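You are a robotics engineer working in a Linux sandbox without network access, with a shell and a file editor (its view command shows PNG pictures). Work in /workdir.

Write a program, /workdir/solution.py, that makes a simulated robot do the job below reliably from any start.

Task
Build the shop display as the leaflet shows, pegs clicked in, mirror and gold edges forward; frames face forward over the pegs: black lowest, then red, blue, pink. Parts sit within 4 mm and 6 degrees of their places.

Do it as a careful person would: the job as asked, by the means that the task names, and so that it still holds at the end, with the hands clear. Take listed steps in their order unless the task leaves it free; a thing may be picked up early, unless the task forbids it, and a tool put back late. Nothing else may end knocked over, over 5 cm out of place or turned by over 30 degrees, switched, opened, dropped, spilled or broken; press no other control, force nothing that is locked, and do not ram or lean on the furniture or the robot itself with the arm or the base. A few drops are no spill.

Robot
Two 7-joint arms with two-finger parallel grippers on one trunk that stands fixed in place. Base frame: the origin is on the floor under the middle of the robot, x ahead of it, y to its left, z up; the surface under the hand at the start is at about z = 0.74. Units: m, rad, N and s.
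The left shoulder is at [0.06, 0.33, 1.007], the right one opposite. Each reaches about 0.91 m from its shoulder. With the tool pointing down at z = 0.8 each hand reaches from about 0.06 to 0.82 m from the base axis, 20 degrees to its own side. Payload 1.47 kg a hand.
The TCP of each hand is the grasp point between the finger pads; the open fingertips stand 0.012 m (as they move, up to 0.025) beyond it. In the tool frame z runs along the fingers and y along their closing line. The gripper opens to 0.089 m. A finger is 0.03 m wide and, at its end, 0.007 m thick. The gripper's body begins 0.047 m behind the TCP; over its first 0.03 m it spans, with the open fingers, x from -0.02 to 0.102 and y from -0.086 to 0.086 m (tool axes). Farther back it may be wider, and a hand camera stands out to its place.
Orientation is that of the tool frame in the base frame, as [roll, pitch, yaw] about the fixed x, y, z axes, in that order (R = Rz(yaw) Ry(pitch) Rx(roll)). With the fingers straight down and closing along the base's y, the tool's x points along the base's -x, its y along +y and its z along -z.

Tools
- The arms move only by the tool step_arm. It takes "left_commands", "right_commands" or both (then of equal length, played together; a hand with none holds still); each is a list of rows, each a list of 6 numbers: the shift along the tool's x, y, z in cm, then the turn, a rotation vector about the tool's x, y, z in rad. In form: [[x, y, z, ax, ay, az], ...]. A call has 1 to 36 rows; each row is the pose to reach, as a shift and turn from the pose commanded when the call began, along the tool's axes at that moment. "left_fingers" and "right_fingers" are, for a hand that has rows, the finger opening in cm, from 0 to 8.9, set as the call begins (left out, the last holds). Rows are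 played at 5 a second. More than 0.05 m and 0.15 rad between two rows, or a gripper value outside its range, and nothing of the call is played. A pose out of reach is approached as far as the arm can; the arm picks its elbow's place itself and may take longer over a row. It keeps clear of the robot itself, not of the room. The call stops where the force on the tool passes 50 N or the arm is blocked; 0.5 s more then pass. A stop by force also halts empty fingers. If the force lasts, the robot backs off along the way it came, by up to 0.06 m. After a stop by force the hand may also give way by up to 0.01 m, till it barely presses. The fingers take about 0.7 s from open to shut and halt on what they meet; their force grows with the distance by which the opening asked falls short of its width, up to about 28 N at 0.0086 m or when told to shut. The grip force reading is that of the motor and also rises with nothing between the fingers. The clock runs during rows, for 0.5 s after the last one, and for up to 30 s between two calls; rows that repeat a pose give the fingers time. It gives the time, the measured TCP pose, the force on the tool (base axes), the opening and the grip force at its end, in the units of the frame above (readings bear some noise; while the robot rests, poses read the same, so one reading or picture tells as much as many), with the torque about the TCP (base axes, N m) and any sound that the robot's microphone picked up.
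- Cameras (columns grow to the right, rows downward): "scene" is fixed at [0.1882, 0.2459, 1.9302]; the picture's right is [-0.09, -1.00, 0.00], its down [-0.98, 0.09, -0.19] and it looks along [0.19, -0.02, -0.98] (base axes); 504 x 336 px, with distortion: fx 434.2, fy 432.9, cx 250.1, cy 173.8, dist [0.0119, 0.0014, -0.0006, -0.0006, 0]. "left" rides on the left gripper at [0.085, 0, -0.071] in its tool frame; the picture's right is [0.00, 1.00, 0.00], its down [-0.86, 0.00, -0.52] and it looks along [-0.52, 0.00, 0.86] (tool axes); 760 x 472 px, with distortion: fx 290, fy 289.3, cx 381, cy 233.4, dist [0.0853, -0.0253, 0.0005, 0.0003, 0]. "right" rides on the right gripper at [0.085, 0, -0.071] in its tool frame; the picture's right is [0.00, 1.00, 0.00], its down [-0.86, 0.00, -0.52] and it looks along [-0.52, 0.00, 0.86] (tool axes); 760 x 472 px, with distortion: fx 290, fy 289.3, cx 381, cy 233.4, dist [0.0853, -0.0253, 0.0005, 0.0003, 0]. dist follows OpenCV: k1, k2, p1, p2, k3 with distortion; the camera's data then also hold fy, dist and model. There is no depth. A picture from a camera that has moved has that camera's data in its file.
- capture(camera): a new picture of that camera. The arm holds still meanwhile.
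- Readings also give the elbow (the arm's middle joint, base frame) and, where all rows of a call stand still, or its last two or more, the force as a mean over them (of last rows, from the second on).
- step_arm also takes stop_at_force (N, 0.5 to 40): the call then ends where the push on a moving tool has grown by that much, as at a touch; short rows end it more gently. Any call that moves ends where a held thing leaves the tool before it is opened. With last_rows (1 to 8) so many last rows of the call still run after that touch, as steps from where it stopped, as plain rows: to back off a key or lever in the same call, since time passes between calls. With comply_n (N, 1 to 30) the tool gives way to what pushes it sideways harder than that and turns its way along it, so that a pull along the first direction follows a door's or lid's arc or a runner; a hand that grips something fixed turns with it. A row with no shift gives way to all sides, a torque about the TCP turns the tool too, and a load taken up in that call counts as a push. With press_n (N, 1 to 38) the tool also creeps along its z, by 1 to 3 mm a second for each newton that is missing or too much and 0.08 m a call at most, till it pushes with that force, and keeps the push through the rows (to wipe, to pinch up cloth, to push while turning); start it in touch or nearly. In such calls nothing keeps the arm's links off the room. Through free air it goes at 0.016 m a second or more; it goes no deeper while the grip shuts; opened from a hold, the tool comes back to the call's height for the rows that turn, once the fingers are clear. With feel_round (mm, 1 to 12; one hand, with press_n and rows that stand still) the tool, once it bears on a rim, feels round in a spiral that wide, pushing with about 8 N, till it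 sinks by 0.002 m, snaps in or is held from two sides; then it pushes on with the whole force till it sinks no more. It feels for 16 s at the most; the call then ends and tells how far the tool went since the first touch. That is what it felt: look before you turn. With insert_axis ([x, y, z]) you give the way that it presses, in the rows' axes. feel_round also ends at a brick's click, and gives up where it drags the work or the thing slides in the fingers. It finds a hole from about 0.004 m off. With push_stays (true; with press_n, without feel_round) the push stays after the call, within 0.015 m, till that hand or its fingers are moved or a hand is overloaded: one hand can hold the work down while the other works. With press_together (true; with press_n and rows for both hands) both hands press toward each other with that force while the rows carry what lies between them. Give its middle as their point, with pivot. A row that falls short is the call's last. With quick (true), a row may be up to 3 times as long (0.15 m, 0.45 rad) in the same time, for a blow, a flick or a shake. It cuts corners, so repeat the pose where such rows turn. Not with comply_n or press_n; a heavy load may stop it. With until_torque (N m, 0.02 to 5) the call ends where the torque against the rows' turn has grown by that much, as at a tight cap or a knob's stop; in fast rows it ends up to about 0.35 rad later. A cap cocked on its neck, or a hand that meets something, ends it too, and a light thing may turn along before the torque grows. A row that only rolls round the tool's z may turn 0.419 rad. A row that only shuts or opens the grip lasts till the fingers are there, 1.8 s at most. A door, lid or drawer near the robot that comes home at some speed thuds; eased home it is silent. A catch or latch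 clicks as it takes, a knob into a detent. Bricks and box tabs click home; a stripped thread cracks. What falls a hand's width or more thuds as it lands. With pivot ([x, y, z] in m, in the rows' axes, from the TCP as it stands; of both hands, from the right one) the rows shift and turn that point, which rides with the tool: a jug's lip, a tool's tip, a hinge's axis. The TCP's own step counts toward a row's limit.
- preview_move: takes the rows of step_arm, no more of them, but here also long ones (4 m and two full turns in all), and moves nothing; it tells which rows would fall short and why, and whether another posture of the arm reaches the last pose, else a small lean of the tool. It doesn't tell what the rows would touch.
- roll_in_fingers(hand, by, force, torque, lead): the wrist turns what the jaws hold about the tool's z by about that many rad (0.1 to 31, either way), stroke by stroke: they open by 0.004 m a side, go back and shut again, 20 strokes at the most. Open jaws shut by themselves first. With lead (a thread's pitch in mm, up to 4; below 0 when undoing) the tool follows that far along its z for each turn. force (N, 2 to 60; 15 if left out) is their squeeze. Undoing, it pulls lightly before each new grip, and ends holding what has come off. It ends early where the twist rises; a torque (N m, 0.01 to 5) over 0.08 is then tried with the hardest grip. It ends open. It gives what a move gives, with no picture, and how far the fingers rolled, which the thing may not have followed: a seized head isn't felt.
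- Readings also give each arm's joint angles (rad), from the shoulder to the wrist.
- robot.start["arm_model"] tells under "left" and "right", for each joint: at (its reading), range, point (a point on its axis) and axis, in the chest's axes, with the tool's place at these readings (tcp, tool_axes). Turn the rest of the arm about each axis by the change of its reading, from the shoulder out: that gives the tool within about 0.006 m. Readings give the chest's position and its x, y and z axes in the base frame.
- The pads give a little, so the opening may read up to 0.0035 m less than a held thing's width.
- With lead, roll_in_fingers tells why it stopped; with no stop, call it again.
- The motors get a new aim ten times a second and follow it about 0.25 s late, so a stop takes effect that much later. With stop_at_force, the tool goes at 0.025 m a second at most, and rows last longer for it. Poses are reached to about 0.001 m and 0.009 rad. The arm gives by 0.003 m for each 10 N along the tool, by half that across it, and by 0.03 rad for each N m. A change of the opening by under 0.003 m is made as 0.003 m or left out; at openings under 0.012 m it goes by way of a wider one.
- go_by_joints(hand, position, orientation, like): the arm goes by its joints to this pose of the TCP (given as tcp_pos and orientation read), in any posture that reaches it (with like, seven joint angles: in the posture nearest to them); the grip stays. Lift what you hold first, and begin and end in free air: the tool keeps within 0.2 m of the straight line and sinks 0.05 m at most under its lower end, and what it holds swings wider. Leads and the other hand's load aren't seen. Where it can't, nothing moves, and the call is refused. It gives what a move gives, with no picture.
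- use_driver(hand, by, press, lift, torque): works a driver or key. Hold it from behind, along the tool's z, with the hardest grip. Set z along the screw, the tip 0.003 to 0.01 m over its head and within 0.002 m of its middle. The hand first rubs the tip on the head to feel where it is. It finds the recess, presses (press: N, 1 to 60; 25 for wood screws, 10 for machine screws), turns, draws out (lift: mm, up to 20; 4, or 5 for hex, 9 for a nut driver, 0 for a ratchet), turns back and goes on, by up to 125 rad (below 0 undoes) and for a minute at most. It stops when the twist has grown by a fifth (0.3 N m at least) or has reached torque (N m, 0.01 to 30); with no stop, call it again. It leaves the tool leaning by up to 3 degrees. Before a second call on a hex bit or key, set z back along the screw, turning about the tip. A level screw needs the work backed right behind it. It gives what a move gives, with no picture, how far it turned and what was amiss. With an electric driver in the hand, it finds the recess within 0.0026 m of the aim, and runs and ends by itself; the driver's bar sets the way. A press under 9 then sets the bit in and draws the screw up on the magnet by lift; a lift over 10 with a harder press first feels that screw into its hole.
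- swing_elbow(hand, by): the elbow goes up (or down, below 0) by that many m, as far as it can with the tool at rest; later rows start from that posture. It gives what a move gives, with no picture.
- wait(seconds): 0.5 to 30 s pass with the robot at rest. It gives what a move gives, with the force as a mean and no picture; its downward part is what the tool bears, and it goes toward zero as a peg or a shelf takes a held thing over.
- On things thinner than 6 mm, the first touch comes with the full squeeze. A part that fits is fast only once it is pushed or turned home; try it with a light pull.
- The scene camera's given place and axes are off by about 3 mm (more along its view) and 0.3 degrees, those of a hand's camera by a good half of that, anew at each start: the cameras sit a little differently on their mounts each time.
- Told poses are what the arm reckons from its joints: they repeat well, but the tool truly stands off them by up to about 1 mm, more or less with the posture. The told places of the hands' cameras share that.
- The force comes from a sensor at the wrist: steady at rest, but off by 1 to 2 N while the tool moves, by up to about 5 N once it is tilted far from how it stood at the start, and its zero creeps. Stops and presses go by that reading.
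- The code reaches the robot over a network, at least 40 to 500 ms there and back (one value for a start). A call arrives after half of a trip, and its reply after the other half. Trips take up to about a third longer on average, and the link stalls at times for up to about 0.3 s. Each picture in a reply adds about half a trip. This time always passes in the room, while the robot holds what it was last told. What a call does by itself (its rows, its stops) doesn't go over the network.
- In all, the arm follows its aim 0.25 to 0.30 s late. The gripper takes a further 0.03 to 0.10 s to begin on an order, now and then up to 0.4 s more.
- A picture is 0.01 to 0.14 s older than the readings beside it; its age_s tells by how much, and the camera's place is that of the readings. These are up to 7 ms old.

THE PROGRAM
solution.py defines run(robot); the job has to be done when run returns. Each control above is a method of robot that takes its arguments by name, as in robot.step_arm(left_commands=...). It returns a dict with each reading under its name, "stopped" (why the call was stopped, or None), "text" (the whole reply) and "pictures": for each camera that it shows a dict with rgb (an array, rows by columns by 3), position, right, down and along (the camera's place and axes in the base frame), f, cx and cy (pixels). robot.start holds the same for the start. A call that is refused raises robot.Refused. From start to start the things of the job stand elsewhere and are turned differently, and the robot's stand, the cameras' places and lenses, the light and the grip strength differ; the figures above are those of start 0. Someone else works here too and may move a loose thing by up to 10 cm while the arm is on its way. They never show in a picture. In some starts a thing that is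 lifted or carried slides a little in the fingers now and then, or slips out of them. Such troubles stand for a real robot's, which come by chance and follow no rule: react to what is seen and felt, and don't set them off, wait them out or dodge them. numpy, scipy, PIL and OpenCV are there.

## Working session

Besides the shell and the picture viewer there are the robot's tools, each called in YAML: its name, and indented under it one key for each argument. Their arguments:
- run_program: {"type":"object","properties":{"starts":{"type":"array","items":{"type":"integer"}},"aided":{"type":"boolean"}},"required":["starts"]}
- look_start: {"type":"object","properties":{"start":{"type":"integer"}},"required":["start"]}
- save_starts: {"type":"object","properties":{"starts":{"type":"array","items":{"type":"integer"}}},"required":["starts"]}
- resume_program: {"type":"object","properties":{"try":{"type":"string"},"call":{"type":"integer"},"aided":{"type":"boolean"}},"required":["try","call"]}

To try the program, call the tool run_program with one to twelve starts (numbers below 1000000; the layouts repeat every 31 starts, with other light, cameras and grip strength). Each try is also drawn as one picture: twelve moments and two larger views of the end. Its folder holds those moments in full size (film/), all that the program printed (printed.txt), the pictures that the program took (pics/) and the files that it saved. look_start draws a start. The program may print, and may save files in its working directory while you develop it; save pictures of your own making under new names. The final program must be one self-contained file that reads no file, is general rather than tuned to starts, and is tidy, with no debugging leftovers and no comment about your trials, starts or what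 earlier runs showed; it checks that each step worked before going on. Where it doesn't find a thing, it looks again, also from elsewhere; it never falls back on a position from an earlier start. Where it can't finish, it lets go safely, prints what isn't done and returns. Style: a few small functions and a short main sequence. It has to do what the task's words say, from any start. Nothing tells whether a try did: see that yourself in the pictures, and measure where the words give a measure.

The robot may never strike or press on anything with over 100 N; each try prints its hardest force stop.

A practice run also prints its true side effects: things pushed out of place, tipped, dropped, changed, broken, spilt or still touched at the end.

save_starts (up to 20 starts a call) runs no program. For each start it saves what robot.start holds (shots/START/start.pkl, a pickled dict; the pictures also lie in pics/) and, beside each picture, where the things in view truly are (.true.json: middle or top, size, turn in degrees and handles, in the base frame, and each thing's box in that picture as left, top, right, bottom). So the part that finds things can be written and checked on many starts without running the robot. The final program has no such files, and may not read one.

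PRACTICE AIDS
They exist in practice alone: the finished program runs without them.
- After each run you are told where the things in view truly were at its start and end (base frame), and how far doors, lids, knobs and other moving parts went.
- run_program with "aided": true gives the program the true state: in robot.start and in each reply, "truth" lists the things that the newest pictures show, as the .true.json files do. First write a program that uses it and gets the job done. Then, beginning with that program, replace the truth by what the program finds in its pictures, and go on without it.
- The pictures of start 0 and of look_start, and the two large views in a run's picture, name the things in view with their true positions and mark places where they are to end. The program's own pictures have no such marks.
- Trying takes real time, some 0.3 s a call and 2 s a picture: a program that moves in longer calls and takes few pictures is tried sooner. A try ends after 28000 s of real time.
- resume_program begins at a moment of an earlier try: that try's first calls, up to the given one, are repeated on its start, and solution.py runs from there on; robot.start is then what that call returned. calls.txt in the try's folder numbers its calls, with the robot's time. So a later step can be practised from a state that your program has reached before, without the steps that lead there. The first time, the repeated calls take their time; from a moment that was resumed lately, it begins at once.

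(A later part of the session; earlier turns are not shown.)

```bash
cd /workdir && cat src/g_skills.py src/h_run.py; cat dev/trace.py dev/build.sh dev/wrap.txt
```

```text
# ---------------------------------------------------------------- picking, handing over and seating

def close_on(arm, thing, grasp):
    """Shuts the fingers on a thing, which the pads draw to their middle."""
    arm.set_fingers(0)
    if abs(arm.width - grasp['width']) > 2.5 * MM + thing.kind.wobble * 0.08:
        raise Trouble(f'the fingers missed the {thing.kind.name}')
    meant = inverse(grasp['tool'])
    error = place(inverse(arm.pose) @ thing.pose, grasp['at']) - place(meant, grasp['at'])
    arm.held, arm.grip = thing, pose(error * (1, 0, 1)) @ meant


def let_go(arm, away=None):
    """Opens the fingers a little and draws the hand back."""
    arm.held = None
    arm.set_fingers(arm.width + RELEASE)
    arm.shift(HOVER * (way_out(arm.aim) if away is None else away), 0.012)


def take_hold(bench, thing, hold):
    """Brings the open fingers round a thing and shuts them, looking on the way whether it is still there."""
    arm, grasp = hold.arm, hold.grasp

    def goal(back=0):
        tool = thing.pose @ grasp['entry']
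        return pose(back * way_out(tool)) @ tool

    def look_again(tolerance):
        planned, view = goal(), bench.look(arm)
        thing.lost = not track(bench, thing, [view])
        if thing.lost or np.greater(offset(goal(), planned, 0.02 * Z), (tolerance, 25 * tolerance)).any():
            raise Trouble(f'the {thing.kind.name} is not where it was')
        return view

    shun(bench, thing, hold)
    bench.travel(arm, goal(HOVER), grasp['opening'])
    view = look_again(0.014)
    for other in bench.loose():
        if other is not thing and not other.lost and clearance(moved(grasp['taking'], thing.pose)[None], other.boxes())[0] < 0.015:
            track(bench, other, [view])
    if np.isinf(hold_costs([arm], thing.pose[None], grasp[None], True, bench.boxes(thing))):
        raise Trouble(f'there is no room round the {thing.kind.name}')
    try:
        arm.creep([goal(HOVER), goal()], 0.005, 6)
        look_again(0.006)
        if offset(arm.pose, goal())[0] > 1.5 * MM:
            arm.creep([goal()], 0.003, 6)
        if offset(arm.pose, goal())[0] > 3 * MM:
            raise Trouble(f'the fingers met something at the {thing.kind.name}')
        close_on(arm, thing, grasp)
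    except Trouble:
        thing.lost = True
        arm.set_fingers(grasp['opening'])
        arm.shift(HOVER * way_out(arm.aim))
        raise


def shun(bench, owner, hold):
    """Makes a hold that is being tried at a thing or a seat, and those like it, dearer for the next time."""
    apart, angle = offset(owner.kind.grasps['entry'], hold.grasp['entry'])
    owner.shunned[bench.arms.index(hold.arm)] += 2.5 * np.exp(-apart / 0.02 - angle / 0.5)


def pick(bench, thing, hold):
    take_hold(bench, thing, hold)
    thing.fallen, thing.origin, thing.shunned = False, thing.pose, 0 * thing.shunned
    hold.arm.shift(0.04 * Z, 0.008)


def reach_in(giver, taker, grasp):
    """Moves the taker's open fingers round the held thing. Where they come near the giver's, it goes by touching them."""
    thing, goal = giver.held, giver.held.pose @ grasp['tool']
    gap = clearance(moved(fingers(grasp['opening']), goal)[None], moved(fingers(giver.width), giver.pose))[0]
    if not taker.creep([goal @ pose(-0.03 * Z), goal @ pose(-0.006 * Z)], 0.005, 5):
        if gap < 3 * MM and taker.creep([goal @ pose((gap + 0.005) * Z)], 0.0015, 3):
            thing.pose = pose(np.clip((inverse(goal) @ taker.pose)[2, 3] - gap, -5 * MM, 5 * MM) * goal[:3, 2]) @ thing.pose
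        taker.creep([thing.pose @ grasp['tool']], 0.003, 8)
    return offset(taker.pose, thing.pose @ grasp['tool'])[0] < 2.5 * MM


def take_over(bench, giver, hold):
    """Brings the other hand round the held thing, going by its own camera, and shuts it."""
    thing, taker, grasp, play = giver.held, hold.arm, hold.grasp, Play(1.5 * MM, 0.02, 1.5 * MM, 0.02)
    track_held(bench, giver, aside=False)
    bench.travel(taker, thing.pose @ grasp['tool'] @ pose(-0.035 * Z), grasp['opening'])
    giver.set_fingers(0)
    found = refit(thing.kind.shape, [bench.look(taker)], bench.boxes(thing), [thing.pose], play, replace(play, shift=4 * MM, lift=4 * MM))
    thing.pose = found.pose if found.share > SEEN else thing.pose
    if reach_in(giver, taker, grasp):
        with contextlib.suppress(Trouble):
            close_on(taker, thing, grasp)
    if not taker.held:
        taker.set_fingers(grasp['opening'])
        taker.shift(-0.04 * taker.aim[:3, 2])
        giver.set_fingers(0)


def hand_over(bench, plan):
    giver, taker = plan.first.arm, plan.second.arm
    bench.travel(giver, plan.meeting @ inverse(giver.grip))
    for _ in range(3):
        take_over(bench, giver, plan.second)
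        if taker.held:
            let_go(giver, -giver.aim[:3, 2])
            return taker.set_fingers(0)
    raise Trouble(f'the {giver.held.kind.name} could not be handed over')


def put_down(bench, arm, spot):
    thing = arm.held
    bench.travel(arm, raised(spot, 0.035) @ inverse(arm.grip))
    track_held(bench, arm)
    goal = spot @ inverse(arm.grip)
    arm.creep([raised(goal, 0.03), raised(goal, 0.008)], 0.005, 3)
    arm.creep([raised(goal, -0.5 * MM)], 0.002, 3)
    let_go(arm)
    thing.pose = settled(bench, thing, thing.pose)
    thing.lost = thing.fallen = not track(bench, thing, [bench.look(arm)])


def seat_pose(bench, seat, views):
    """Where a seat is, going by the whole display and then by the parts that bear it."""
    bench.plinth.lost = not (track(bench, bench.plinth, views, 0.004) or track(bench, bench.plinth, views, 0.05))
    others, play = bench.boxes(*(each.thing for each in seat.on)), Play(0.4 * MM, 0.002, 0.2 * MM, 0.0005)
    found = fit(shape_of(*seat.on), views, others, bench.plinth.pose, play, pivot=seat.at[:3, 3])
    return (found.pose if found.share > SEEN else bench.plinth.pose) @ seat.at


def misfit(thing, where):
    """How far a thing is from a pose, as a share of what is let pass."""
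    shape, poses = thing.kind.shape, where @ thing.kind.twins
    apart, angles = offset(thing.pose, poses, shape.centre)
    angles = math.acos(min(1, thing.pose[:3, 2] @ where[:3, 2])) / 3 if shape is PEG else angles
    proud = place(thing.pose - poses, shape.corners)[..., 2].max(1) * bool(thing.kind.push)
    return np.maximum(np.maximum(apart, 0.85 * proud) / (3.2 * MM), angles / 0.08).min()


def insert(bench, arm, seat, twin):
    """Brings the held part into its seat, looking again at each stage, and lets go once it is seen to be in."""
    thing, kind, where = arm.held, seat.kind, bench.plinth.pose @ seat.at

    def goal(above, ahead=kind.sidestep):
        return where @ pose(np.array([0, -ahead, above]) * MM) @ twin @ inverse(arm.grip)

    def look_again(aside=None):
        nonlocal where
        where = seat_pose(bench, seat, track_held(bench, arm, aside))
        return misfit(thing, where) < 1

    def lower():
        if bench.plinth.lost or offset(arm.aim, goal(kind.depth + 26))[0] > 0.014:
            return False
        arm.creep([goal(kind.depth + 20), goal(kind.depth + 5)], 0.005, 5)
        look_again(False)
        if bench.plinth.lost or offset(arm.aim, goal(kind.depth + 5))[0] > 0.007:
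            return False
        arm.creep([goal(kind.depth + 3, 0)] * 2 + [goal(-1, 0)], 0.002, 4)
        if kind.push and (arm.pose - goal(0))[2, 3] > 2.2 * MM:
            arm.feel_down(kind.push)
        return look_again(False) or look_again(True)

    for _ in range(5):
        bench.travel(arm, goal(kind.depth + 26))
        start = arm.aim
        look_again()
        if lower():
            return let_go(arm)
        arm.shift((start - arm.aim)[2, 3] * Z, 0.006)
        if bench.plinth.lost:
            bench.park(arm)
            seek(bench, bench.plinth)
            where = bench.plinth.pose @ seat.at
    raise Trouble(f'the {kind.name} does not go into its place')


def click_in(bench, arm, seat, clicks):
    """Presses a peg with the shut fingertips, harder each time, unless or until it has clicked."""
    touch = pose(place(bench.plinth.pose @ seat.at, 21 * MM * Z) + tip_of(0) * Z - arm.aim[:3, 3]) @ arm.aim
    if arm.clicks == clicks:
        arm.play(arm.through([raised(touch, 0.02), raised(touch, 0.02), raised(touch, 0.008)], 0.008), 0)
        for force in (24, 39, 40):
            if arm.clicks == clicks:
                arm.creep([raised(touch, -0.024)], 0.002, force)
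        arm.play(arm.through([raised(touch, 0.04)], 0.012), 0.03)
    return arm.clicks > clicks


def sits_right(bench, seat, thing, views):
    """Measures a part against its seat."""
    where, shape = seat_pose(bench, seat, views), thing.kind.shape
    play = Play(2.5 * MM, 5 * MM / shape.size, 2.5 * MM, 2.5 * MM / shape.size)
    found = refit(shape, views, bench.boxes(thing), [thing.pose], play, replace(play, shift=4 * MM, lift=4 * MM))
    if found.share > SEEN:
        thing.pose = found.pose
    return not bench.plinth.lost and found.share > SEEN and misfit(thing, where) < 1


def confirm(bench, seat, thing, views):
    """Enters a part in its seat if views of its face show it there. If not, it counts as loose again."""
    seat.thing = None
    points, distance = place(bench.plinth.pose @ seat.at, thing.kind.shape.corners), 0.15 + thing.kind.shape.size / 2
    if all(abs(unit(view.camera[:3, 3] - thing.centre()) @ thing.pose[:3, :3] @ thing.kind.face) < 0.3 for view in views):
        views = [*views, look_at(bench, points, distance, views)]
    if sits_right(bench, seat, thing, views) or sits_right(bench, seat, thing, look_round(bench, points, distance)):
        bench.enter(seat, thing)
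    else:
        thing.lost = thing.fallen = True
        raise Trouble(f'the {thing.kind.name} does not sit right')


def draw_display(bench):
    """Takes hold of a seated side panel and draws the display to its site."""
    seats, grasps, around = bench.seats[1:3], KINDS['side panel'].grasps, bench.boxes(*(seat.thing for seat in bench.built()))
    costs = np.array([pick_costs(bench, seat.thing, bench.boxes(seat.thing)) for seat in seats])
    costs += hold_costs(bench.arms, np.array([bench.site @ seat.at for seat in seats]), grasps, False, around).swapaxes(0, 1)
    for seat, hand, grasp in cheapest(costs, 1):
        arm, motion = bench.arms[hand], bench.site @ inverse(settled(bench, bench.plinth, bench.plinth.pose))
        take_hold(bench, seats[seat].thing, Hold(arm, grasps[grasp]))
        start = arm.pose
        arm.creep([motion @ arm.aim], 0.004, 16)
        bench.note(bench.plinth, arm.pose @ inverse(start) @ bench.plinth.pose)
        let_go(arm)
        bench.plinth.lost = not track(bench, bench.plinth, [bench.look(arm)], 0.02)


# ---------------------------------------------------------------- the job

def empty_hands(bench):
    """Puts down whatever a hand still holds: where it came from, on a clear spot, or else just as it is held."""
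    for arm in (arm for arm in bench.arms if arm.held):
        thing, grasp, around = arm.held, np.zeros(1, GRASP), bench.boxes(arm.held)
        grasp['tool'], grasp['leaving'] = inverse(arm.grip), moved(swept_hand(arm.width, arm.width + RELEASE), inverse(arm.grip))
        for spots in (thing.origin[None], *(free_spots(bench, thing, rest, around, 200) for rest in (thing.kind.resting[0], lowered(thing)))):
            for _, spot, _ in cheapest(hold_costs([arm], spots, grasp, False, around), 3) if arm.held and len(spots) else ():
                with contextlib.suppress(Trouble):
                    if arm.held:
                        put_down(bench, arm, spots[spot])


def attempt(step, bench, *arguments):
    """Runs a step. If it goes wrong, tells so and frees the hands."""
    try:
        step(bench, *arguments)
    except Trouble as trouble:
        print(trouble)
        empty_hands(bench)


def find_lost(bench, kind=None):
    """Seeks the plinth and the parts that have gone out of sight; a second time only those of the kind that is needed."""
    for thing in [bench.plinth, *bench.loose()]:
        if thing.lost and (thing is bench.plinth or not thing.missing or bench.loose(kind)[0] is thing):
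            attempt(seek, bench, thing)


def outlook(bench, thing):
    """The seat that a part will go to, the site of the display by then, and what will stand round the part."""
    seat = next(seat for seat in bench.seats if seat.kind is thing.kind and not seat.thing)
    site = bench.plinth.pose if bench.site is None else bench.site
    used = {each.kind for each in bench.seats[:bench.seats.index(seat)]} - {seat.kind}
    gone = [each.thing for each in bench.built()] + [each for each in bench.loose() if each.kind in used]
    return seat, site, joined([bench.boxes(thing, *gone), display_before(bench, seat, site)])


def set_aside(bench, thing, keep_out):
    """Moves a part to a spot from where it can go to its seat later."""
    seat, site, later = outlook(bench, thing)
    plan = plan_aside(bench, thing, pick_costs(bench, thing, bench.boxes(thing)), Seating(bench, seat, site, later), joined([later, keep_out]))
    if not plan.first:
        raise Trouble(f'there is no way to put the {thing.kind.name} aside')
    pick(bench, thing, plan.first)
    put_down(bench, plan.first.arm, plan.spot)


def unblock(bench, thing):
    """Puts aside a neighbour that keeps the hands from a part."""
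    for other in sorted(bench.loose(), key=lambda other: length(other.centre() - thing.centre()))[1:5]:
        if np.isfinite(pick_costs(bench, thing, bench.boxes(thing, other))).any():
            return set_aside(bench, other, moved(box('grey', 70, 70, 70), pose(thing.centre())))
    raise Trouble(f'the hands can not get at the {thing.kind.name}')


def make_room(bench):
    """Puts aside the parts that the display would run into on the way to its site, or would shut in as it grows."""
    way = joined([] if bench.site is None else [swept_plinth(bench, bench.site)])
    for thing in bench.loose():
        if not thing.lost and thing.kind.shape not in (PANEL, MIRROR):
            later = pick_costs(bench, thing, outlook(bench, thing)[2]).min()
            now = pick_costs(bench, thing, bench.boxes(thing)).min() if later > 4 else later
            if math.isinf(now) and math.isinf(later):
                attempt(unblock, bench, thing)
            elif later > now + 4 or clearance(thing.boxes()[None], way)[0] < 0.012:
                attempt(set_aside, bench, thing, way)


def prepare(bench):
    """Makes room for the display and, once its side panels stand, draws it nearer if it is too far away."""
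    for _ in range(5):
        find_lost(bench)
        bench.site, before = choose_site(bench), [thing.pose for thing in bench.things]
        make_room(bench)
        if all(thing.pose is was and not (thing.lost and not thing.missing) for thing, was in zip(bench.things, before)):
            if bench.site is None or not bench.seats[2].thing:
                return
            attempt(draw_display, bench)
    bench.site = None


def bring(bench, seat):
    """Takes a part to its seat, or a step nearer to it."""
    things = [thing for thing in bench.loose(seat.kind) if not thing.lost]
    if not things:
        return
    seating = Seating(bench, seat, bench.plinth.pose, bench.boxes(*things))
    plans = ((thing, best_plan(bench, thing, seating)) for thing in sorted(things, key=lambda thing: not thing.fallen))
    thing, plan = next(((thing, plan) for thing, plan in plans if plan.first), (things[0], None))
    if plan is None:
        return unblock(bench, thing)
    pick(bench, thing, plan.first)
    if plan.spot is not None:
        return put_down(bench, plan.first.arm, plan.spot)
    if plan.second:
        hand_over(bench, plan)
    hold = plan.second or plan.first
    clicks = hold.arm.clicks
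    shun(bench, seat, hold)
    insert(bench, hold.arm, seat, plan.twin)
    if thing.kind.shape is PEG and click_in(bench, hold.arm, seat, clicks):
        return bench.enter(seat, thing)
    confirm(bench, seat, thing, [bench.look(hold.arm)])
    seat.clicked = thing.kind.shape is not PEG


def fill(bench, seat):
    """Gets a part of the right kind into a seat, in as many goes as that takes."""
    for _ in range(12):
        if not seat.thing and not any(arm.held for arm in bench.arms):
            find_lost(bench, seat.kind)
            attempt(bring, bench, seat)
    if not seat.thing:
        raise Trouble(f'no {seat.kind.name} could be put in its place')


def inspect(bench):
    """Looks the display over, and puts right those of its free parts that have been upset."""
    free = [seat for seat in bench.seats if not any(seat in other.on for other in bench.seats)]
    views = look_round(bench, place(bench.plinth.pose, np.array([seat.at[:3, 3] for seat in free])), 0.3, 3)
    for seat in free:
        attempt(confirm, bench, seat, seat.thing, views)
    for seat in free:
        fill(bench, seat)


def build(bench):
    survey(bench, overview(bench))
    for seat in bench.seats[1:]:
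        if seat in bench.seats[1:4:2]:
            prepare(bench)
        fill(bench, seat)
    inspect(bench)


def run(robot):
    cv2.setNumThreads(1)
    bench = Bench(robot)
    attempt(build, bench)
    for arm in bench.arms:
        attempt(Bench.park, bench, arm)
    missing = [seat.kind.name for seat in bench.seats if not (seat.thing and seat.clicked)]
    print('not done: ' + ', '.join(missing) if missing else 'the display is built')


# ================================================================ DEV TRACE (not part of the final program)
import pickle, time, traceback
_T = dict(call=0, clock=0.0, depth=0, truth=[], vis=0, cpu=time.process_time())
_LOG, _EV = open('log.txt', 'w', buffering=1), open('events.pkl', 'wb')
def _f(v, k=1000, d=1): return '(' + ' '.join(f'{x * k:.{d}f}' for x in np.ravel(v)) + ')'
def _log(s): _LOG.write(f"{_T['clock']:6.0f} #{_T['call']:<4d}" + ' ' * _T['depth'] + s + '\n')
_NAMES = {'plinth': 'plinth', 'side panel': 'side panel', 'shelf': 'shelf', 'peg': 'peg', 'mirror': 'mirror panel', 'header': 'header', 'name plate': 'name plate'}
def _truth(thing):
    key = 'frame' if 'frame' in thing.kind.name else _NAMES.get(thing.kind.name)
    c = [t for t in _T['truth'] if key and key in t.get('name', '') and 'centre' in t]
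    if not c or thing.pose is None: return ''
    mine = place(thing.pose, np.array([0, 2.5, 23.3]) * MM) if key == 'frame' else thing.centre()
    t = min(c, key=lambda t: length(mine - t['centre']))
    return f" | est-true {_f(mine - t['centre'])} yaw {t.get('yaw')} tilt {t.get('tilt')}"
def _where(T):
    return f"{_f(T[:3, 3], d=0)} yaw {math.degrees(math.atan2(T[1, 0], T[0, 0])):.1f} tilt {math.degrees(math.acos(np.clip(T[2, 2], -1, 1))):.1f}"
def _show(a):
    if isinstance(a, Thing): return a.kind.name + '@' + ('?' if a.pose is None else _f(a.centre(), d=0))
    if isinstance(a, Seat): return f'seat {a.kind.name} {_f(a.at[:3, 3], d=0)}'
    if isinstance(a, Arm): return a.side
    if isinstance(a, Kind): return a.name
    if isinstance(a, Hold): return f"{a.arm.side} grasp at{_f(a.grasp['at'], d=0)} z{_f(a.grasp['entry'][:3, 2], 1, 2)} x{_f(a.grasp['entry'][:3, 0], 1, 2)} w{a.grasp['width'] * 1000:.0f}" + ' lean' * bool(np.abs(a.grasp['entry'] - a.grasp['tool']).max() > 1e-6)
    if isinstance(a, Plan): return f'plan {a.cost:.1f} ' + ' > '.join(_show(h) for h in (a.first, a.second) if h) + ('' if a.spot is None else ' spot ' + _where(a.spot))
    if isinstance(a, np.ndarray) and a.shape == (4, 4): return _where(a)
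    if isinstance(a, (float, int, bool, np.bool_)): return f'{a:.3g}'
    return ''
def _state(bench): return [(t.kind.name, t.pose, t.lost, t.fallen, next((k for k, s in enumerate(bench.seats) if s.thing is t), None)) for t in bench.things]
def _wrap(name, owner=None):
    f = getattr(owner, name) if owner else globals()[name]
    def g(*a, **k):
        _log(name + ' ' + ' '.join(filter(None, map(_show, a)))); _T['depth'] += 1; t0 = time.process_time()
        if name in ('bring', 'prepare', 'seek', 'inspect'):
            b = a[0]; pickle.dump(dict(kind='state', name=name, call=_T['call'], things=_state(b), outline=b.outline, arms=[(x.aim, x.joints, x.width, x.mount, x.gain) for x in b.arms]), _EV)
        try:
            r = f(*a, **k)
            extra = ''
            if name == 'track': extra = _where(a[1].pose) + _truth(a[1])
            if name == 'track_held': extra = _where(a[1].held.pose) + _truth(a[1].held)
            if name == 'sits_right': extra = _where(a[2].pose) + _truth(a[2])
            if name == 'survey':
                for t in a[0].things: _log(f'  {t.kind.name} {_where(t.pose)} {"LOST" * bool(t.lost)}')
            if name in ('best_plan', 'choose_site', 'plan_aside'): extra = f'cpu {time.process_time() - t0:.1f}'
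            if _show(r) or extra: _log('= ' + _show(r) + ' ' + extra)
            return r
        except Trouble as e:
            if not getattr(e, 'told', 0): _log('TROUBLE ' + str(e)); e.told = 1
            raise
        finally: _T['depth'] -= 1
    setattr(owner, name, g) if owner else globals().__setitem__(name, g)
for _n in _WRAP.split():
    if _n in globals(): _wrap(_n)
_wrap('straighten', Arm); _wrap('move', Bench); _wrap('feel_down', Arm)
_misfit = misfit
def misfit(thing, where):
    r = _misfit(thing, where); k = offset(thing.pose, where @ thing.kind.twins, thing.kind.shape.centre)[1].argmin(); d = inverse(where) @ thing.pose @ inverse(thing.kind.twins[k])
    _log(f'misfit {r:.2f} {_f(place(d, thing.kind.shape.centre) - thing.kind.shape.centre)} {_f(turn_of(d), 57.3)}'); return r
_vinit = View.__init__
def _view(self, picture, *a): _vinit(self, picture, *a); self.file = picture.get('file')
View.__init__ = _view
_shape_of, _SHAPES = shape_of, {}
def shape_of(*seats):
    r = _shape_of(*seats); _SHAPES[id(r)] = [next(k for k, s in enumerate(leaflet_seats()) if s.kind is seat.kind and np.allclose(s.at, seat.at)) for seat in seats]; return r
def _names(shape): return _SHAPES.get(id(shape)) or next((k.name for k in KINDS.values() if k.shape is shape), '')
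def _vision(name):
    f = globals()[name]
    def g(shape, views, others, *a, **k):
        _T['vis'] += 1; t0 = time.process_time()
        try: r = f(shape, views, others, *a, **k)
        finally: _T['vis'] -= 1
        if not _T['vis']:
            s = a[0] if name == 'fit' else a[0][0]
            _log(f'{name} share {r.share:.2f} of {r.expected}' + ('' if name == 'find' else f' moved {_f(place(r.pose, shape.centre) - place(s, shape.centre))} {_f(turn_of(r.pose @ inverse(s)), 57.3)}') + f' cpu {time.process_time() - t0:.1f}')
            pickle.dump(dict(kind=name, call=_T['call'], names=_names(shape), boxes=shape.boxes, views=[(v.file, v.camera, v.robot_boxes, v.gain) for v in views], others=others,
                             args=[vars(x) if isinstance(x, Play) else None if callable(x) else x for x in a], result=vars(r), truth=_T['truth']), _EV); _EV.flush()
        return r
    globals()[name] = g
for _n in ('fit', 'refit', 'find'): _vision(_n)
class _Enough(BaseException): pass
class _Skip(Exception): pass
_fill, _attempt = fill, attempt
def attempt(step, bench, *a):
    if _T.get('seat', 0) >= 3 and step is bring: raise _Skip
    if _T.get('all', 0) >= 9: raise _Enough
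    def counted(*a):
        try: step(*a)
        except Trouble as e:
            if not any(w in str(e) for w in ('not where it was', 'slipped', 'no room')): _T['seat'] = _T.get('seat', 0) + 1; _T['all'] = _T.get('all', 0) + 1
            raise
    _attempt(counted, bench, *a)
def fill(bench, seat):
    _T['seat'] = 0
    if all(s.thing or s.kind.shape is PEG for s in seat.on) and not (seat.kind.shape is PEG and _T.get('nopeg')):
        try: _fill(bench, seat)
        except (Trouble, _Skip) as e: print('GAVE UP', seat.kind.name); _log('GAVE UP ' + seat.kind.name); _T['nopeg'] = _T.get('nopeg') or seat.kind.shape is PEG
    _T['seat'] = 0
_inspect = inspect
def inspect(bench):
    if all(s.thing for s in bench.seats): _inspect(bench)
class _Robot:
    def __init__(self, robot): self._r = robot
    def __getattr__(self, name):
        f = getattr(self._r, name)
        if name in ('start', 'Refused'): return f
        def g(**k):
            if _T['clock'] > _LIMIT: raise _Enough
            r = f(**k); _T['call'] += 1; _T['clock'] = r.get('clock', _T['clock'])
            if name == 'capture':
                r['pictures'][k['camera']]['file'] = f"{_T['call']:03d}_{k['camera']}"; _T['truth'] = r.get('truth') or []; _log('picture ' + k['camera'])
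            else:
                s = k.get('hand') or ('left' if 'left_commands' in k else 'right')
                opt = ' '.join(f'{a.split("_")[-1] if "fing" in a else a}={np.round(b, 1)}' for a, b in k.items() if 'commands' not in a and a not in ('insert_axis', 'hand', 'position', 'orientation', 'like'))
                heard = ' '.join(l for l in r['text'].split('\n') if "reach" in l or l.split(":")[0] not in r or l.startswith('stopped') and r['stopped'])
                _log(f"{name[:4]} {s[0]} n={len(k.get(s + '_commands', ()))} {opt} -> {_f(r[s + '_tcp_pos'])} F{_f(r[s + '_force'], 1)} w{r[s + '_gripper_width'] * 1000:.1f} {heard[:230]}" + (' q' + _f(r[s + '_joint angles'], 1, 2) if len(k.get(s + '_commands', ())) > 6 and 'stop_at_force' not in k else ''))
            return r
        return g
_run = run
def run(robot):
    try: _run(_Robot(robot))
    except _Enough: print('time limit')
    except Exception: _log(traceback.format_exc()); print(traceback.format_exc()[-400:])
    print(f"clock {_T['clock']:.0f} calls {_T['call']} cpu {time.process_time() - _T['cpu']:.0f}")
#!/bin/bash
# build.sh [limit]  -> dev build ; build.sh final -> final build
cd /workdir
if [ "$1" = final ]; then cat src/*.py > solution.py; else
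{ cat src/*.py; echo; echo "_LIMIT = ${1:-2500}"; echo "_WRAP = '$(cat dev/wrap.txt)'"; cat dev/trace.py; } > solution.py; fi
python -m py_compile solution.py && wc -l solution.py
overview survey track track_held seek look_at best_plan choose_site close_on let_go take_hold take_over reach_in hand_over put_down seat_pose insert click_in sits_right confirm draw_display empty_hands set_aside unblock make_room prepare bring inspect
```

```bash
cd /workdir; cat dev/lg.py dev/rp.py; cat /tmp/ik2.py; nproc; free -g
```

```text
import sys,re
# lg.py RUN from to : compact log
run=sys.argv[1]; a=int(sys.argv[2]) if len(sys.argv)>2 else 0; b=int(sys.argv[3]) if len(sys.argv)>3 else 10**9; deep=int(sys.argv[4]) if len(sys.argv)>4 else 99
out=[]
for l in open('/workdir/runs/'+run.replace('_','_start')+'/log.txt'):
    m=re.match(r'\s*(\d+) #(\d+)\s*?( *)(\S.*)',l[:].rstrip())
    if not m: out.append(l.rstrip()); continue
    t,c=int(m[1]),int(m[2]); s=m[4]; depth=len(l[12:])-len(l[12:].lstrip())
    if not a<=c<=b or depth>deep and 'TROUBLE' not in s: continue
    if s.startswith(('picture','seat_pose')): continue
    s=re.sub(r' cpu 0\.\d','',s); s=re.sub(r' q\(.*\)','',s); s=re.sub(r'; the commanded pose.*','',s); s=re.sub(r'stopped in row (\d+) \(\w+ hand\):',r'STOP\1',s)
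    s=s.replace('the force on the tool changed by as much as was asked','touch').replace('stop_at_force','saf').replace('refit share ','').replace('(0 0 0) yaw 0.0 tilt 0.0','').replace('est-true','e-t').replace('-0.0','0').replace('0.0 ','0 ')
    if out and (s.startswith('=') or m[4].startswith('refit') and re.search(r'\btrack',out[-1]) and 'moved' not in out[-1] or m[4].startswith('step') and re.match(r'\S+ +(move|close_on|let_go|feel_down)',out[-1])): out[-1]+=' '+s
    else: out.append(f'{c}'+' '*(1+depth)+s)
print('\n'.join(out))
# replay helpers for traced runs
import sys; sys.path.insert(0,'/workdir'); sys.path.insert(0,'/workdir/dev')
from dv import *; from geo import loadpic; from mont import mont; import pickle,re,time
S=load('h'); np.set_printoptions(precision=2,suppress=True,linewidth=170)
class Run:
    def __init__(r,name):
        r.dir='/workdir/runs/'+(name if 'start' in name else name.replace('_','_start')); r.ev=[]; f=open(r.dir+'/events.pkl','rb')
        while True:
            try: r.ev.append(pickle.load(f))
            except Exception: break
        mine=[f'{int(m[1]):03d}_{m[2]}' for m in (re.match(r'\s*\d+ #(\d+)\s+picture (\w+)',l) for l in open(r.dir+'/log.txt')) if m]
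        files=sorted((p[:-4] for p in glob.glob(r.dir+'/pics/*.png') if not p.split('/')[-1].startswith('000')),key=lambda p:int(p.split('/')[-1].split('_')[0]))
        r.files=dict(zip(mine,files)); r.cache={}
    def view(r,v):
        key=(v[0],v[1].tobytes())
        if key not in r.cache: r.cache[key]=S.View(loadpic(r.files[v[0]]),*v[1:])
        return r.cache[key]
    def at(r,call,kind=None): return [e for e in r.ev if e['call']==call and e['kind']!='state' and kind in (None,e['kind'])]
    def args(r,e): return shape(e['boxes']),[r.view(v) for v in e['views']],e['others'],*[S.Play(**a) if isinstance(a,dict) else a for a in e['args']]
    def pic(r,call): return [f for k,f in r.files.items() if int(k.split('_')[0])==call][0]+'.png'
    def bench(r,call,name=None):
        e=[e for e in r.ev if e['kind']=='state' and e['call']<=call and name in (None,e['name'])][-1]; s=int(r.dir.split('start')[1])%31
        class R: start=pickle.load(open(f'/workdir/shots/{s}/start.pkl','rb'))
        B=S.Bench(R); B.outline=e['outline']; kinds={**S.KINDS,**{k.name:k for g in S.STOCK for k,_ in g}}
        for n,p,l,f,k in e['things']:
            B.things.append(S.Thing(kinds[n],p,l,f))
            if k is not None: B.seats[k].thing=B.things[-1]
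        for a,(aim,q,w,m,g) in zip(B.arms,e['arms']): a.aim=a.pose=aim; a.joints=q; a.width=w; a.mount=m; a.gain=g
        return B
_shapes={}
def shape(boxes):
    for sh in [k.shape for k in S.KINDS.values()]:
        if sh.boxes.shape==boxes.shape and (sh.boxes['paint']==boxes['paint']).all() and np.abs(sh.boxes['pose']-boxes['pose']).max()<0.002: return sh
    if boxes.tobytes() not in _shapes: _shapes[boxes.tobytes()]=S.Shape(boxes)
    return _shapes[boxes.tobytes()]
def ov(v,items,others=None,sc=2,crop=True,pad=40):
    im=overlay(S,v,items,others,sc)[::-1,::-1]
    if crop:
        px,d=v.project(np.concatenate([S.place(T,sh.corners) for sh,T in items])); px=px[d>0.02]
        if len(px):
            a=np.clip(px.min(0)-pad,0,[700,420]).astype(int)*sc; b=np.maximum(np.clip(px.max(0)+pad,0,[760,472]).astype(int)*sc,a+50); im=im[a[1]:b[1],a[0]:b[0]]
    return im.copy()
def show(r,calls,kinds=('refit','fit','find'),W=620,cols=3,out='view/a.png',pad=30):
    ims,labels=[],[]
    for c in calls:
        c,idx=(c if isinstance(c,tuple) else (c,None))
        for k,e in enumerate(r.at(c)):
            if e['kind'] in kinds and (idx is None or k==idx):
                sh,vs,others,*_=r.args(e)
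                for v in vs[:3]:
                    im=ov(v,[(sh,e['result']['pose'])],others,3,True,pad); s=min(W/im.shape[1],W*0.65/im.shape[0])
                    ims.append(cv2.resize(im,None,fx=s,fy=s,interpolation=cv2.INTER_AREA if s<1 else cv2.INTER_CUBIC)); labels.append(f"{c}.{k} {e['result']['matched']/(e['result']['expected']+4):.2f}")
    mont(ims,min(cols,len(ims)),out,labels=labels)
if __name__=='__main__':
    show(Run(sys.argv[1]),[tuple(map(int,a.split('.'))) if '.' in a else int(a) for a in sys.argv[2:]])
import sys; sys.path.insert(0,'/workdir/dev'); from rp import *
P=pickle.load(open('/tmp/ik.pkl','rb'))
def chain(d): c=S.Chain.__new__(S.Chain); c.__dict__.update(d); return c
def jac(ch,q):
    T,pts,ax=ch.forward(q[None]); return T[0],np.c_[np.cross(ax[0],T[0,:3,3]-pts[0]),ax[0]].T
def sim(ch,q,path,grad=None,W=np.ones(7)):
    q=q.copy()
    for G in path:
        for it in range(3):
            T,J=jac(ch,q); e=np.r_[(G-T)[:3,3],S.turn_of(G@S.inverse(T))]; Jw=J*W; Ji=Jw.T@np.linalg.inv(Jw@J.T+1e-5*np.eye(6))
            q+=Ji@e
            if grad is not None and it==0: q+=(np.eye(7)-Ji@J)@grad(q)
    return q
def elb(ch,q): return ch.forward(q[None])[1][0,3]
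if __name__=='__main__':
    mid=np.array([0,0,0,1.8,0,0.7,0])
    for name,g in [('nominal',0),('minnorm',None)]+[(f'mid{k}',lambda q,k=k:k*(mid-q)) for k in (.005,.02)]+[(f'easy{k}',lambda q,k=k:k*(np.array([1,-.3,-.6,2,0,1.3,q[6]])-q)) for k in (.01,.03)]:
        E=[]
        for n,c,s,d,q0,q1,p in P:
            ch=chain(d); q=ch.solve(p[-1:])[0][0] if g==0 else sim(ch,q0,p,g); E.append((np.abs(q-q1)[[0,2]].max(),np.linalg.norm(elb(ch,q)-elb(ch,q1))))
        print(name,np.percentile(E,[50,75,90,97],axis=0).T.ravel())
2
               total        used        free      shared  buff/cache   available
Mem:               3           0           3           0           0           3
Swap:              0           0           0
```

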